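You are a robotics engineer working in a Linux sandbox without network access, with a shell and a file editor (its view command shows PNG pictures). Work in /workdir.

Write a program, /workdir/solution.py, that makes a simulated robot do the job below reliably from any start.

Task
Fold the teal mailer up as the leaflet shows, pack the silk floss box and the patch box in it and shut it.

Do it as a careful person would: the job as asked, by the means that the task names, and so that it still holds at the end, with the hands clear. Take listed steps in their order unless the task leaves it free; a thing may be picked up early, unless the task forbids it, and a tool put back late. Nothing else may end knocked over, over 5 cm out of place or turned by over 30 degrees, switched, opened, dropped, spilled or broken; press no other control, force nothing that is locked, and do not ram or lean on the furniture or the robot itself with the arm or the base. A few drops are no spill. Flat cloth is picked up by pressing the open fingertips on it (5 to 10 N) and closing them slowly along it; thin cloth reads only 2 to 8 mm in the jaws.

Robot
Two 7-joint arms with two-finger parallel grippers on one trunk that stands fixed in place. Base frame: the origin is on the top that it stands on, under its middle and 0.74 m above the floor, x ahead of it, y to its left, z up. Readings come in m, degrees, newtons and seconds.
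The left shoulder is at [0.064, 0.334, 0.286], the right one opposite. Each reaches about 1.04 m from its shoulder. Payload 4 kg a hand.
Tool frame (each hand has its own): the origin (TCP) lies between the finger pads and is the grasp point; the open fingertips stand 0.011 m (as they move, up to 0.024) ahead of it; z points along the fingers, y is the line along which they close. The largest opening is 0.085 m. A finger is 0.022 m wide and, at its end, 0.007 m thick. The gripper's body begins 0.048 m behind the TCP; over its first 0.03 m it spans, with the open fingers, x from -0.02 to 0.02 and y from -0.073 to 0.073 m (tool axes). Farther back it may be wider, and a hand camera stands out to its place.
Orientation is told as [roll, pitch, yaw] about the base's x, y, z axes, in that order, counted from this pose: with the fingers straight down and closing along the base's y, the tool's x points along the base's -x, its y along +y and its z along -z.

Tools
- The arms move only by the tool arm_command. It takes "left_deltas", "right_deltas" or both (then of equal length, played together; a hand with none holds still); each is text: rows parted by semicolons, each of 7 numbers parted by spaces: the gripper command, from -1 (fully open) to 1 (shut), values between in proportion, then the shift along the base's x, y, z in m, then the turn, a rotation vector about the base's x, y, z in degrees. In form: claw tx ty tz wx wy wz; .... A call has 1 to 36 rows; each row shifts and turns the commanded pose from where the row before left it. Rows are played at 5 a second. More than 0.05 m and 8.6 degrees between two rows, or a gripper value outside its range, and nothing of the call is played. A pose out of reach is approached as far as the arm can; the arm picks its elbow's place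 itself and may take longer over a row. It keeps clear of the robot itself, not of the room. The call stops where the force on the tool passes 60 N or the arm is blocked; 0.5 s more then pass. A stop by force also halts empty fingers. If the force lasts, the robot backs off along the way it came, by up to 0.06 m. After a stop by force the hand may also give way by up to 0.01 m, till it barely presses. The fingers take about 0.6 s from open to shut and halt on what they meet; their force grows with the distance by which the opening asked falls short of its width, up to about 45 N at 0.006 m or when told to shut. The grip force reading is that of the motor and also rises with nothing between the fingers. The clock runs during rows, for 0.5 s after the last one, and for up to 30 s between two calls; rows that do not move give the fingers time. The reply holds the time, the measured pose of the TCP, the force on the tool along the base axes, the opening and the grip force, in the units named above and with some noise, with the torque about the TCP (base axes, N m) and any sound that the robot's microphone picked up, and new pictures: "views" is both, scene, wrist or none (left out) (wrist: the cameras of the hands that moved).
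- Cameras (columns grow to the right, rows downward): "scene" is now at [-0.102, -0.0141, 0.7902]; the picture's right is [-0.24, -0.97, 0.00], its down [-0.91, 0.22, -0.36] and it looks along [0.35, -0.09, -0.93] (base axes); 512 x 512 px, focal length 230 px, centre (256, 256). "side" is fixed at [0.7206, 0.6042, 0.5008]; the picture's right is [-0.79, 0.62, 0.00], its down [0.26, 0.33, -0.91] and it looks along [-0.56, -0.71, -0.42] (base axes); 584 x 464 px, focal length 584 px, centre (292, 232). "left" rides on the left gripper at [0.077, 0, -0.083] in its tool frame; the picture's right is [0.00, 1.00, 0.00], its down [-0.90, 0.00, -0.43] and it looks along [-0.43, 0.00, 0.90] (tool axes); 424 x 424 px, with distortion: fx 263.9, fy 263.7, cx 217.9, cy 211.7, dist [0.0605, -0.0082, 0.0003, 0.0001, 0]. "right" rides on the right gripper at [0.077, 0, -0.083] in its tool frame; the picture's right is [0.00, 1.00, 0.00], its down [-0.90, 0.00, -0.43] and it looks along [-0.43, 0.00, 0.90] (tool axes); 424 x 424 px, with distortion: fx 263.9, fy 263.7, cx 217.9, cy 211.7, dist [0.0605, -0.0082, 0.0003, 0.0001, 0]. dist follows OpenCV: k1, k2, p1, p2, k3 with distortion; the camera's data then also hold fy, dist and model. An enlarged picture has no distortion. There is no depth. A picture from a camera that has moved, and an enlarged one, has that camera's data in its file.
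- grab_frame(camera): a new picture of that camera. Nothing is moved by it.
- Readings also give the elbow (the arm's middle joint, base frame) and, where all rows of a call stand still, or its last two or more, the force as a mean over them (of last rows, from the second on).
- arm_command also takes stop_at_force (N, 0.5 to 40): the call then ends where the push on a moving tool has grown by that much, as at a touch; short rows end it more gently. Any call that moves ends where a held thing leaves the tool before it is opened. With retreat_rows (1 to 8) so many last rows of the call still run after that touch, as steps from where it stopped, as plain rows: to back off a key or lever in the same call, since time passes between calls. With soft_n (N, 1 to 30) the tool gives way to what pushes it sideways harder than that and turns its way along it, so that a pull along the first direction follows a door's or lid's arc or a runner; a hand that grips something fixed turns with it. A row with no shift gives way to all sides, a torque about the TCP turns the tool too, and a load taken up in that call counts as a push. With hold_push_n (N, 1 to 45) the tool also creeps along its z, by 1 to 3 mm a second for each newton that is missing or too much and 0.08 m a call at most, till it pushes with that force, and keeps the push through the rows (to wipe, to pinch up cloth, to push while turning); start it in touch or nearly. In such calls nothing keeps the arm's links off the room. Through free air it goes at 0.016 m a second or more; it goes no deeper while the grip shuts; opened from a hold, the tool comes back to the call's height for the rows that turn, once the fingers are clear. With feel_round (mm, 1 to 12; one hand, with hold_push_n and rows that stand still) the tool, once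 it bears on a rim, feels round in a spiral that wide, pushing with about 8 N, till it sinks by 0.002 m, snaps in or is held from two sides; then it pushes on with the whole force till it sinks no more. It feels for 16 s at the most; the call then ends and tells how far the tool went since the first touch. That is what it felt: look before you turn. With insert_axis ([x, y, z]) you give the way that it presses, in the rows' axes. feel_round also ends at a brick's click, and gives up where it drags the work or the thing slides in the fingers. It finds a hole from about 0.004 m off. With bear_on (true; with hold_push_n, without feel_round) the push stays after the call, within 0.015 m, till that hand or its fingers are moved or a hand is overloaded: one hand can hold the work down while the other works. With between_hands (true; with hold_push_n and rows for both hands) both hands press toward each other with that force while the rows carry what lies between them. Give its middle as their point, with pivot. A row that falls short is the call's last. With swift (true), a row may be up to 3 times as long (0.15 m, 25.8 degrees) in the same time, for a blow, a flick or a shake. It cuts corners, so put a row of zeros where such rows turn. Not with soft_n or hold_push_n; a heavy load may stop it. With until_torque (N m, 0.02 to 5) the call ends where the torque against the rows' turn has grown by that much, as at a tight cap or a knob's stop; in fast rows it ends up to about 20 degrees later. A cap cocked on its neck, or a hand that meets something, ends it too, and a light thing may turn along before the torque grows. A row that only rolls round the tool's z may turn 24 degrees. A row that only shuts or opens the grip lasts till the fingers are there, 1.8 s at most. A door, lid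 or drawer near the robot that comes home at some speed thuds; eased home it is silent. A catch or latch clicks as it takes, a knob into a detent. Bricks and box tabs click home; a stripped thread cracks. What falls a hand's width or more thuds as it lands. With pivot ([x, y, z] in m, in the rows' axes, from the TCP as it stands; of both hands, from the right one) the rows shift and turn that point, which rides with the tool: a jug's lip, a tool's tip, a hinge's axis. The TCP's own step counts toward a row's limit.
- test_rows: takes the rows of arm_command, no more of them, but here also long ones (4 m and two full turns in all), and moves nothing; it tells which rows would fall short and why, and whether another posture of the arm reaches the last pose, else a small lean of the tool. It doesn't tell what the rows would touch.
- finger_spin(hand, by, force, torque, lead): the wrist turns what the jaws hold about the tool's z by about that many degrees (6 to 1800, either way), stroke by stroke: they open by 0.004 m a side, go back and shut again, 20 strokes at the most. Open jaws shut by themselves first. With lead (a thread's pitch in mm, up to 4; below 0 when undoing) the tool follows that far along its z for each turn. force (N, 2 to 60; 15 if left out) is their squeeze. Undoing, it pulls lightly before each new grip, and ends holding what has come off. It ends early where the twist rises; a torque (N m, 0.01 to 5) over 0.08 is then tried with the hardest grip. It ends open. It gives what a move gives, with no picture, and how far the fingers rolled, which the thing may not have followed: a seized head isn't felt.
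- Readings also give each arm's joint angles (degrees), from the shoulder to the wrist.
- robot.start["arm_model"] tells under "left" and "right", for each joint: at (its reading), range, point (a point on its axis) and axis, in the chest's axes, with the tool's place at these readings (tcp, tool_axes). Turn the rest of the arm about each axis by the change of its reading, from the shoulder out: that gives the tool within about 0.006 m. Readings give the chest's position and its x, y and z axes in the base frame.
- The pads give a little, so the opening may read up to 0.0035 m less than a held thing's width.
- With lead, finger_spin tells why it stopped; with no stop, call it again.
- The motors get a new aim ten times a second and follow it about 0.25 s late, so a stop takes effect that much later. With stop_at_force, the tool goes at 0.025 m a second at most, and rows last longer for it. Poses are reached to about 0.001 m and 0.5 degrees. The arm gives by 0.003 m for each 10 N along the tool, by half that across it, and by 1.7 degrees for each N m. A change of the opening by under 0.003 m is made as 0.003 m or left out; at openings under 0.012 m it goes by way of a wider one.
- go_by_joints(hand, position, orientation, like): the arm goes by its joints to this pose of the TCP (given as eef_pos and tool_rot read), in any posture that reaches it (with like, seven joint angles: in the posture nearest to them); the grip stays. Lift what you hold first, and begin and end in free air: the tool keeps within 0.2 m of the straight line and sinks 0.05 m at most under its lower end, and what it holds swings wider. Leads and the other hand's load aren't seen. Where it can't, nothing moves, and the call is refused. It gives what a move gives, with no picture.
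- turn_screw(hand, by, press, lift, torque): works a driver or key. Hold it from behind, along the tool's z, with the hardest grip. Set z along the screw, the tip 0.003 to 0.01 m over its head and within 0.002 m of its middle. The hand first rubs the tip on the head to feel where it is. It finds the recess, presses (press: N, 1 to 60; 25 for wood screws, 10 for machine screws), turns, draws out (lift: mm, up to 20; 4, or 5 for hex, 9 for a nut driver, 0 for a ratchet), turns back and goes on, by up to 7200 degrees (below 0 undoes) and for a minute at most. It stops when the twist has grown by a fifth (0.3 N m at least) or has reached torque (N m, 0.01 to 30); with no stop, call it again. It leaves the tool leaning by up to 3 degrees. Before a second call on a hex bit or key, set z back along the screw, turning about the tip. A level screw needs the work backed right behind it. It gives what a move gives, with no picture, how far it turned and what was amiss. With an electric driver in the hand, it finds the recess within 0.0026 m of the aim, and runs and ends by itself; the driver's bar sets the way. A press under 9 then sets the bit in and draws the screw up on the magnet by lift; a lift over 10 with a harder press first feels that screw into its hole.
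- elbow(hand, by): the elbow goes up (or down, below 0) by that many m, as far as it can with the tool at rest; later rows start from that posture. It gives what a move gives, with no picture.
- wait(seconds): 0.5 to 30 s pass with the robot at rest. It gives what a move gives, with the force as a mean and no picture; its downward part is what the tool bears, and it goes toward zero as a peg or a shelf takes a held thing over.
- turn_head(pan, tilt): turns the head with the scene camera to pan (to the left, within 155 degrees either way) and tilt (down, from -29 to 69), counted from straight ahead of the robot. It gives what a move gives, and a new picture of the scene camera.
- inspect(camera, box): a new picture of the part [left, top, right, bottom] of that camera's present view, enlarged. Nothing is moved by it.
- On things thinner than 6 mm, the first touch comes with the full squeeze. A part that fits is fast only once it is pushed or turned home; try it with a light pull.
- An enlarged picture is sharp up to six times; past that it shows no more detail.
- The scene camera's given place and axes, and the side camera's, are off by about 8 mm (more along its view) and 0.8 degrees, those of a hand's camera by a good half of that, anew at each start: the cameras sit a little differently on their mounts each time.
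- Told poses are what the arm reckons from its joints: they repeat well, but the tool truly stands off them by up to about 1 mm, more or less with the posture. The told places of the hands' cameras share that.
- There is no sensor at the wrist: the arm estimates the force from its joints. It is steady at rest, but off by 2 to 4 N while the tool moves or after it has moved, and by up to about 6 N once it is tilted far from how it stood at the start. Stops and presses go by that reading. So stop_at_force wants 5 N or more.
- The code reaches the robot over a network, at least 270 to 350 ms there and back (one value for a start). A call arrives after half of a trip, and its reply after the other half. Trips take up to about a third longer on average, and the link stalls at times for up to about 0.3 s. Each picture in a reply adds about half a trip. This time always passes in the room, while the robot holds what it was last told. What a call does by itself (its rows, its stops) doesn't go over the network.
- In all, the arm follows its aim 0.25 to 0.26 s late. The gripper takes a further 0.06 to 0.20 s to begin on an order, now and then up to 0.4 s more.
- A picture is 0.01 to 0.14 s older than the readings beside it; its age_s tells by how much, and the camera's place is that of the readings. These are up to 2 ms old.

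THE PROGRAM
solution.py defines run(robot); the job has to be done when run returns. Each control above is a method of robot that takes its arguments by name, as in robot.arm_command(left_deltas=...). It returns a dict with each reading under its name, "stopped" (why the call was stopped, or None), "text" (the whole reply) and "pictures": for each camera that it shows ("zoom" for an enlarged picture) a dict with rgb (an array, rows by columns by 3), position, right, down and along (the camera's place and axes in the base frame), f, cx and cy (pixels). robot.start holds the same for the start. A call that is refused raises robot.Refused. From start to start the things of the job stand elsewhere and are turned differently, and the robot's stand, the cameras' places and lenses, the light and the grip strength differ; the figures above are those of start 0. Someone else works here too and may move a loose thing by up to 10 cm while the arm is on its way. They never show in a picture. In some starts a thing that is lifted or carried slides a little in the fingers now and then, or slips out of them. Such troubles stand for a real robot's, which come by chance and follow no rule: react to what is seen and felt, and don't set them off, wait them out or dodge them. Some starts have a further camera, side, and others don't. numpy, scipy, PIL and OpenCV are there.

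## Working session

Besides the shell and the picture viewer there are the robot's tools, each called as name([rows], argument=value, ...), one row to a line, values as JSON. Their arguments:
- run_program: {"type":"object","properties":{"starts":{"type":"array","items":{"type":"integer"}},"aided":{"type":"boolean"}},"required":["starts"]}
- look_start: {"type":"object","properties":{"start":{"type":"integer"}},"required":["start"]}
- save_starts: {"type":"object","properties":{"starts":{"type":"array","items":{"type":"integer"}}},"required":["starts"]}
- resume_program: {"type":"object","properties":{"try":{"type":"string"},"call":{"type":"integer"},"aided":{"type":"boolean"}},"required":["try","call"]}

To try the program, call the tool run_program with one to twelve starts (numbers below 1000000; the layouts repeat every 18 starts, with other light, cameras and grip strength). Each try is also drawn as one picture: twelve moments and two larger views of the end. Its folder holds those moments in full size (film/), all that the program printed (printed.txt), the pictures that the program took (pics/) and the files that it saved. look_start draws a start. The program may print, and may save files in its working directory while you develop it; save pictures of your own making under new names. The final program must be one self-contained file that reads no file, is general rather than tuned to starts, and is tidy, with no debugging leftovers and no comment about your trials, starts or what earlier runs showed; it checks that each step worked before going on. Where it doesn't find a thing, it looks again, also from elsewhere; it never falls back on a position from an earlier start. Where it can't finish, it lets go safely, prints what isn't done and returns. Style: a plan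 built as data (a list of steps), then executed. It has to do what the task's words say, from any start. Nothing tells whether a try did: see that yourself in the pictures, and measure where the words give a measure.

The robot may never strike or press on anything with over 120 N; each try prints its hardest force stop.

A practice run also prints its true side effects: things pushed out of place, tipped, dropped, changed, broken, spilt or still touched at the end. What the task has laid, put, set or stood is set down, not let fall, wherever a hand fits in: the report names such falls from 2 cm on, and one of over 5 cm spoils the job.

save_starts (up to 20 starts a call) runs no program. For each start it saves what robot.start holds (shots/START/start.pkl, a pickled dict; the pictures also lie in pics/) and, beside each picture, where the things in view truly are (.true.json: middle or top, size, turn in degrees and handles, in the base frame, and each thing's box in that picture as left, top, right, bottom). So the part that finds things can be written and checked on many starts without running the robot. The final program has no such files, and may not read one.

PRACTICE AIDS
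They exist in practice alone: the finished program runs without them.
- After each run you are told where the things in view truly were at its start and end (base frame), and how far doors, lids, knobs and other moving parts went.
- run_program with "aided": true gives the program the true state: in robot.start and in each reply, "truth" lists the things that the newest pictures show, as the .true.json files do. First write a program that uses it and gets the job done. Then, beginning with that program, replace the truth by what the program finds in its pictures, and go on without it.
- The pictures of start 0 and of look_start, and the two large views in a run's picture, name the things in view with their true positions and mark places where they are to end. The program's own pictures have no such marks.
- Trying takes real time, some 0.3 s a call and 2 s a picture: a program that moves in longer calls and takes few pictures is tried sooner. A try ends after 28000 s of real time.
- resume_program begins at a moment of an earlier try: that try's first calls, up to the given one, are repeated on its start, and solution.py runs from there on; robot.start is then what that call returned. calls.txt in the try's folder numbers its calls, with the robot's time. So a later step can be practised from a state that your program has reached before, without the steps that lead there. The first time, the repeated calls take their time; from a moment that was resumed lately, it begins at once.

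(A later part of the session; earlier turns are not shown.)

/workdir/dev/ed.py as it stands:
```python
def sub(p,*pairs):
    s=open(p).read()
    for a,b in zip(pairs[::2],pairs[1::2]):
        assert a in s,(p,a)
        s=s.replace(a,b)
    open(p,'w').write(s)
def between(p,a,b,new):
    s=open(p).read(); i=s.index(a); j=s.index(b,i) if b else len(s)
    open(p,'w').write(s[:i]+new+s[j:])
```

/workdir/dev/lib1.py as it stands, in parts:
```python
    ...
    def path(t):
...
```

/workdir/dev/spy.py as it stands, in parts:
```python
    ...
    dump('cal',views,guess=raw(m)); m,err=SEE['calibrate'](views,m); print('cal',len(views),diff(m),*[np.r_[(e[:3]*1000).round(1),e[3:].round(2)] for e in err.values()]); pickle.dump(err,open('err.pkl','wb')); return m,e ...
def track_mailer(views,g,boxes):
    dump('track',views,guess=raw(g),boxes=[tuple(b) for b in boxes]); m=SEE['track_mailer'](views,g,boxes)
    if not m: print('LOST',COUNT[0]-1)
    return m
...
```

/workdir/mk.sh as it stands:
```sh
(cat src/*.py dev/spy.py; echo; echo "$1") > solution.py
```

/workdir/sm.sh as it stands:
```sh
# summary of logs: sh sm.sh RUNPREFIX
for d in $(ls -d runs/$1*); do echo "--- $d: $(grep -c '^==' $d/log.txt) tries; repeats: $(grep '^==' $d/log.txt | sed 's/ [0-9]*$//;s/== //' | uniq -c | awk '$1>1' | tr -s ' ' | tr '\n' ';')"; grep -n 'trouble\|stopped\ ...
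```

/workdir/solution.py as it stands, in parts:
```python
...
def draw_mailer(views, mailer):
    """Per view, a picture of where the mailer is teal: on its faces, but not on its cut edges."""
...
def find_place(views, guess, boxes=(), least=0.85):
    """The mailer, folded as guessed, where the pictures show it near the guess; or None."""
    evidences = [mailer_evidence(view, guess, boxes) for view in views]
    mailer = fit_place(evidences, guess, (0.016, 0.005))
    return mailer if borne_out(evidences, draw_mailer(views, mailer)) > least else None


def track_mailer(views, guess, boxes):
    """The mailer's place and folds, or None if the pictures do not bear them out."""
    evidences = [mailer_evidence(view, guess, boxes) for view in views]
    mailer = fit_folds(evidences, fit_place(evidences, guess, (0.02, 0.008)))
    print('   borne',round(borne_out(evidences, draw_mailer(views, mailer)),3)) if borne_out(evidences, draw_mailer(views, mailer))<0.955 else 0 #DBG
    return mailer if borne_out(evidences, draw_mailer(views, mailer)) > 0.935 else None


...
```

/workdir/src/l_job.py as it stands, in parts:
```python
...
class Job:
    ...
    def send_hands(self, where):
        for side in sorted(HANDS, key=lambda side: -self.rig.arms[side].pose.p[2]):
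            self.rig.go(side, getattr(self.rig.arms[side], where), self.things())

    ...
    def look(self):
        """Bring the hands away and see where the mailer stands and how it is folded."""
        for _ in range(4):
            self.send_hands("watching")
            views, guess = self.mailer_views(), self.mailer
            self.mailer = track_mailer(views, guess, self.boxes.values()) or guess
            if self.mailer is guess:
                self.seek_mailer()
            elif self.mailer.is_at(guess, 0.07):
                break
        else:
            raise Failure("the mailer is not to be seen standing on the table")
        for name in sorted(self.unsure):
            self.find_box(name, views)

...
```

```bash
cd /workdir && sed -n '176,226p' runs/087_start8/log.txt | cut -c1-260; cat runs/087_start8/printed.txt | tail -5
```

```text
== crease the tuck flap 516
draw right 0 0.043
   ELBOW 517 right 0.076 [ 0.12 -0.27  0.7 ] [ 0.18 -0.32  0.69] [  8.  17. -45. 114. -16.  59.  17.] [ 0.18 -0.03  0.23] [-0.37  0.22 -0.9 ] roll -30 slack 30
   RAISED right [ 0.1195 -0.2721  0.6984] [0.1489, -0.3009, 0.6962]
hold left [ 0.0761 -0.0123  0.0628] [-0.31 -0.48 -0.82] [-0.9  0.5  0. ] work [-0.      0.0087  0.2181] [-0.41  0.24 -0.88]
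   ELBOW 536 right 0.126 [ 0.2  -0.13  0.63] [ 0.3  -0.19  0.6 ] [ 31.  42. -36. 114. -34.  35.  28.] [0.1  0.11 0.13] [-0.57  0.34 -0.74] roll -50 slack 30
[536 1336s] peak: front=90 back=90 lid=-72 tuck=113 fe+=89 be+=89 o+=90 t+=95 i+=84 w+=101 fe-=89? be-=89? o-=90? t-=95 i-=84? w-=101 | [0.191, 0.06, 0.002] 60  lag [-0.3  2.1  2.5] gap 0.0027
[546 1359s] done: front=90 back=92 lid=-37 tuck=56 fe+=87 be+=87 w+=101 o+=90 t+=87 i+=91 fe-=87 be-=87 w-=105 o-=90 t-=89 i-=90 | [0.192 0.06 ] 61 err [0.2 0.8] 0.7 t+-8 i++7 
== pack the silk floss box 546
   box 45 s 1 (array([0.185, 0.406, 0.008]), (array([-1.4, -0.1,  0. ]), np.float64(-0.4), 0))
   box 46 s 1 (array([0.185, 0.407, 0.008]), (array([-1. ,  0.7, -0. ]), np.float64(-0.4), 0))
box silk floss box left [-0.16 -0.34 -0.93] [-0.16 -0.34 -0.93] [ 0.2105 -0.1381  0.0096]
   held 47 [ 0.1  0.  -0. ] [0. 0. 0.] 0.98 true (array([ 1. ,  0.7, -0.6]), 0, 0)
   ELBOW 556 left 0.077 [0.19 0.1  0.61] [0.26 0.14 0.6 ] [  45.   41.  -21.  113.  -17.   16. -109.] [ 0.21 -0.13  0.05] [-0.16 -0.34 -0.93] roll -77 slack 11
   ELBOW 557 left 0.082 [0.2  0.09 0.6 ] [0.27 0.13 0.59] [  45.   44.  -22.  113.  -17.   13. -108.] [ 0.21 -0.13  0.03] [-0.16 -0.34 -0.93] roll -70 slack 9
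[557 1383s] down: front=90 back=91 lid=-36 tuck=58? fe+=89 be+=89? o+=90? t+=95 i+=84 w+=101? fe-=89 be-=89 o-=90 t-=95 i-=84 w-=101 | [0.192, 0.059, 0.002] 60  lag [-0.2  0.5  0.2] gap 0.0492
   box 49 s 3 (array([ 0.199, -0.161,  0.008]), (array([-1. , -0.5,  0. ]), np.float64(-0.1), 0))
[562 1388s] done: front=90 back=91 lid=-35 tuck=56 fe+=87 be+=86 w+=102 o+=89 t+=86 i+=92 fe-=86 be-=86 w-=105 o-=90 t-=89 i-=90 | [0.192 0.06 ] 61 err [0.3 1. ] 0.7 t+-9 i++8 
== pack the silk floss box 562
   box 50 s 1 (array([ 0.2  , -0.16 ,  0.008]), (array([-0.4, -0. , -0. ]), np.float64(0.5), 0))
box silk floss box left [-0.09 -0.19 -0.98] [-0.02 -0.03 -1.  ] [0.2037 0.0813 0.0245]
   held 51 [ 0.6 -0.   0. ] [0. 0. 0.] 0.98 true (array([0. , 0.5, 0.3]), 10, 10)
[571 1412s] down: front=90 back=90 lid=-36 tuck=58? fe+=89 be+=89 o+=90 t+=95 i+=84 w+=101 fe-=89? be-=89? o-=90 t-=95 i-=84 w-=101? | [0.191, 0.061, 0.002] 61  lag [-0.1  0.2 -0.9] gap 0.0492
   box 53 s 3 (array([0.193, 0.061, 0.011]), (array([ 0.2, -0.7,  0. ]), np.float64(-0.6), 0))
[576 1419s] done: front=90 back=90 lid=-36 tuck=55 fe+=86 be+=86 w+=102 o+=89 t+=84 i+=92 fe-=85 be-=86 w-=105 o-=90 t-=89 i-=90 | [0.192 0.062] 62 err [ 0.7 -0.3] 0.2 t+-11 i++8 
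== pack the patch box 576
   ELBOW 577 left 0.08 [0.11 0.48 0.67] [0.19 0.46 0.66] [-43.  25.  37. 125. -25.  49.   1.] [0.18 0.58 0.11] [ 0.02 -0.21 -0.98] roll -20 slack 21
   RAISED left [0.1147 0.4838 0.6737] [0.1692, 0.4661, 0.669]
   box 54 p 1 (array([0.179, 0.559, 0.008]), (array([ 0.4, -0.9, -0. ]), np.float64(0.4), 0))
box patch box left [ 0.02 -0.21 -0.98] [ 0.07  0.14 -0.99] [0.1845 0.0491 0.0303]
   ! 583 ['heard: thud', 'stopped in row 29 (left hand): the held thing left the tool; the commanded pose is now the measured one']
trouble with the step 'pack the patch box': the left hand was stopped: stopped in row 29 (left hand): the held thing left the tool; the commanded pose is now the measured one
   box 56 p 3 (array([0.272, 0.238, 0.008]), (array([0.9, 0.1, 0. ]), np.float64(-0.3), 0))
[589 1451s] done: front=90 back=90 lid=-36 tuck=55 fe+=86 be+=86 w+=102 o+=89 t+=84 i+=92 fe-=85 be-=86 w-=105 o-=90 t-=89 i-=90 | [0.192 0.062] 62 err [ 1.  -0.1] 0.1 t+-11 i++8 
== pack the patch box 589
   box 57 p 1 (array([0.272, 0.237, 0.008]), (array([ 1. , -0.6,  0. ]), np.float64(-0.4), 0))
box patch box right [ 0.08 -0.19 -0.98] [-0.07 -0.14 -0.99] [0.1983 0.075  0.0303]
   held 58 [ 2.9  0.  -0. ] [0. 0. 0.] 0.87 true (array([ 1.1, -1. ,  0. ]), 3, 3)
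[599 1478s] down: front=90 back=90 lid=-37 tuck=58? fe+=89 be+=89 o+=90 t+=95 i+=84 w+=101 fe-=89? be-=89? o-=90 t-=95 i-=85 w-=101? | [0.191, 0.062, 0.002] 62  lag [-0.9  0.1 -0.1] gap 0.0513
   box 60 p 3 (array([0.19 , 0.062, 0.027]), (array([-0.4,  0.5,  0. ]), np.float64(1.0), 0))
[605 1489s] done: front=90 back=90 lid=-36 tuck=55 fe+=86 be+=87 w+=102 o+=89 t+=87 i+=92 fe-=85 be-=86 w-=105 o-=90 t-=89 i-=90 | [0.191 0.063] 62 err [0.4 0.5] 0.4 t+-8 i++8 
== shut the lid 605
   ELBOW 613 right 0.142 [ 0.25 -0.16  0.62] [ 0.35 -0.26  0.58] [ 16.  46. -40. 107.  -7.  44.  20.] [0.23 0.04 0.1 ] [-0.49  0.26 -0.83] roll -50 slack 37
[613 1519s] tucked: front=89 back=91? lid=64 tuck=105 fe+=90 be+=89 o+=90 t+=95 i+=84 w+=101 fe-=89 be-=89? o-=90? t-=94 i-=85? w-=101 | [0.191, 0.062, 0.002] 63  lag [-0.8  0.6  1.1] gap 0.0375
   ELBOW 616 right 0.145 [ 0.27 -0.14  0.6 ] [ 0.37 -0.24  0.56] [ 17.  50. -38. 108.  -6.  40.  21.] [0.24 0.04 0.06] [-0.49  0.26 -0.83] roll -54 slack 37
   ELBOW 618 right 0.137 [ 0.24 -0.17  0.63] [ 0.33 -0.26  0.6 ] [ 15.  43. -41. 106.  -8.  48.  19.] [0.24 0.04 0.12] [-0.49  0.26 -0.83] roll -47 slack 38
   borne 0.954
[623 1546s] done: front=90 back=91 lid=90 tuck=90 fe+=87 be+=86 w+=102 o+=89 t+=87 i+=91 fe-=85 be-=87 w-=105 o-=90 t-=89 i-=90 | [0.192 0.062] 63 err [ 1.3 -0.2] -0.0 t+-8 i++7 
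the mailer is folded, packed and shut
```

View /workdir/runs/087_start8/film.png

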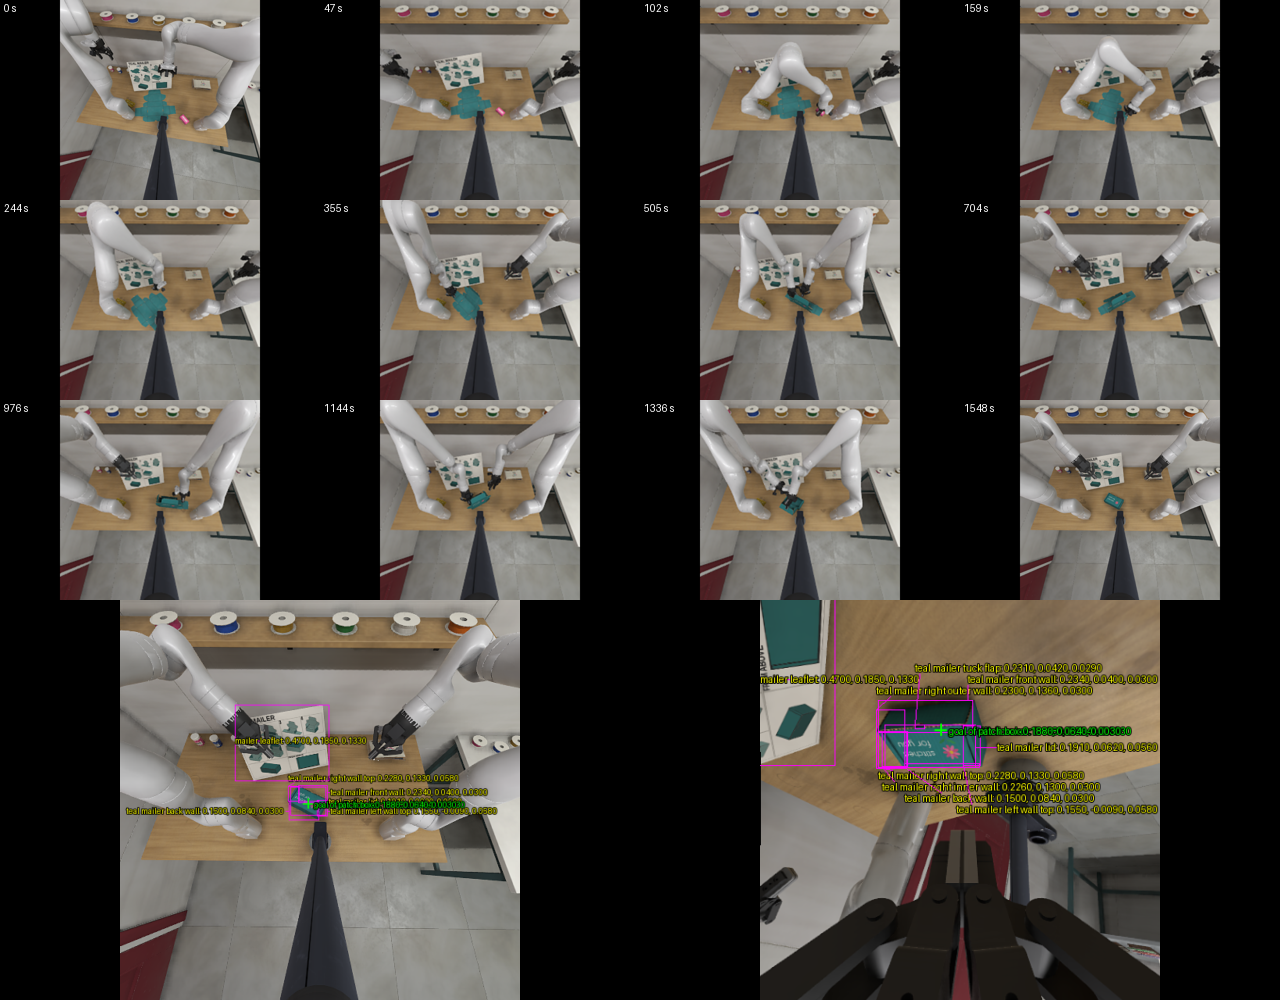

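```bash
cd /workdir && python3 - <<'E'
import sys; sys.path.insert(0,'dev')
from ed import *
sub('src/d_sight.py','def track_mailer(views, guess, boxes):','def track_mailer(views, guess, boxes, least):',
'''draw_mailer(views, mailer)) > 0.935 else None''','''draw_mailer(views, mailer)) > least else None''','<0.955','<0.945')
sub('src/l_job.py','''        for _ in range(4):
            self.send_hands("watching")''','''        for least in (0.935, 0.92, 0.9, 0.88):
            self.send_hands("watching")''','track_mailer(views, guess, self.boxes.values())','track_mailer(views, guess, self.boxes.values(), least)')
sub('dev/spy.py','def track_mailer(views,g,boxes):','def track_mailer(views,g,boxes,least):',"SEE['track_mailer'](views,g,boxes)","SEE['track_mailer'](views,g,boxes,least)")
E
sed -i 's/UNTWIST\\|//' sm.sh; sh mk.sh ""
```

```text
(no output)
```

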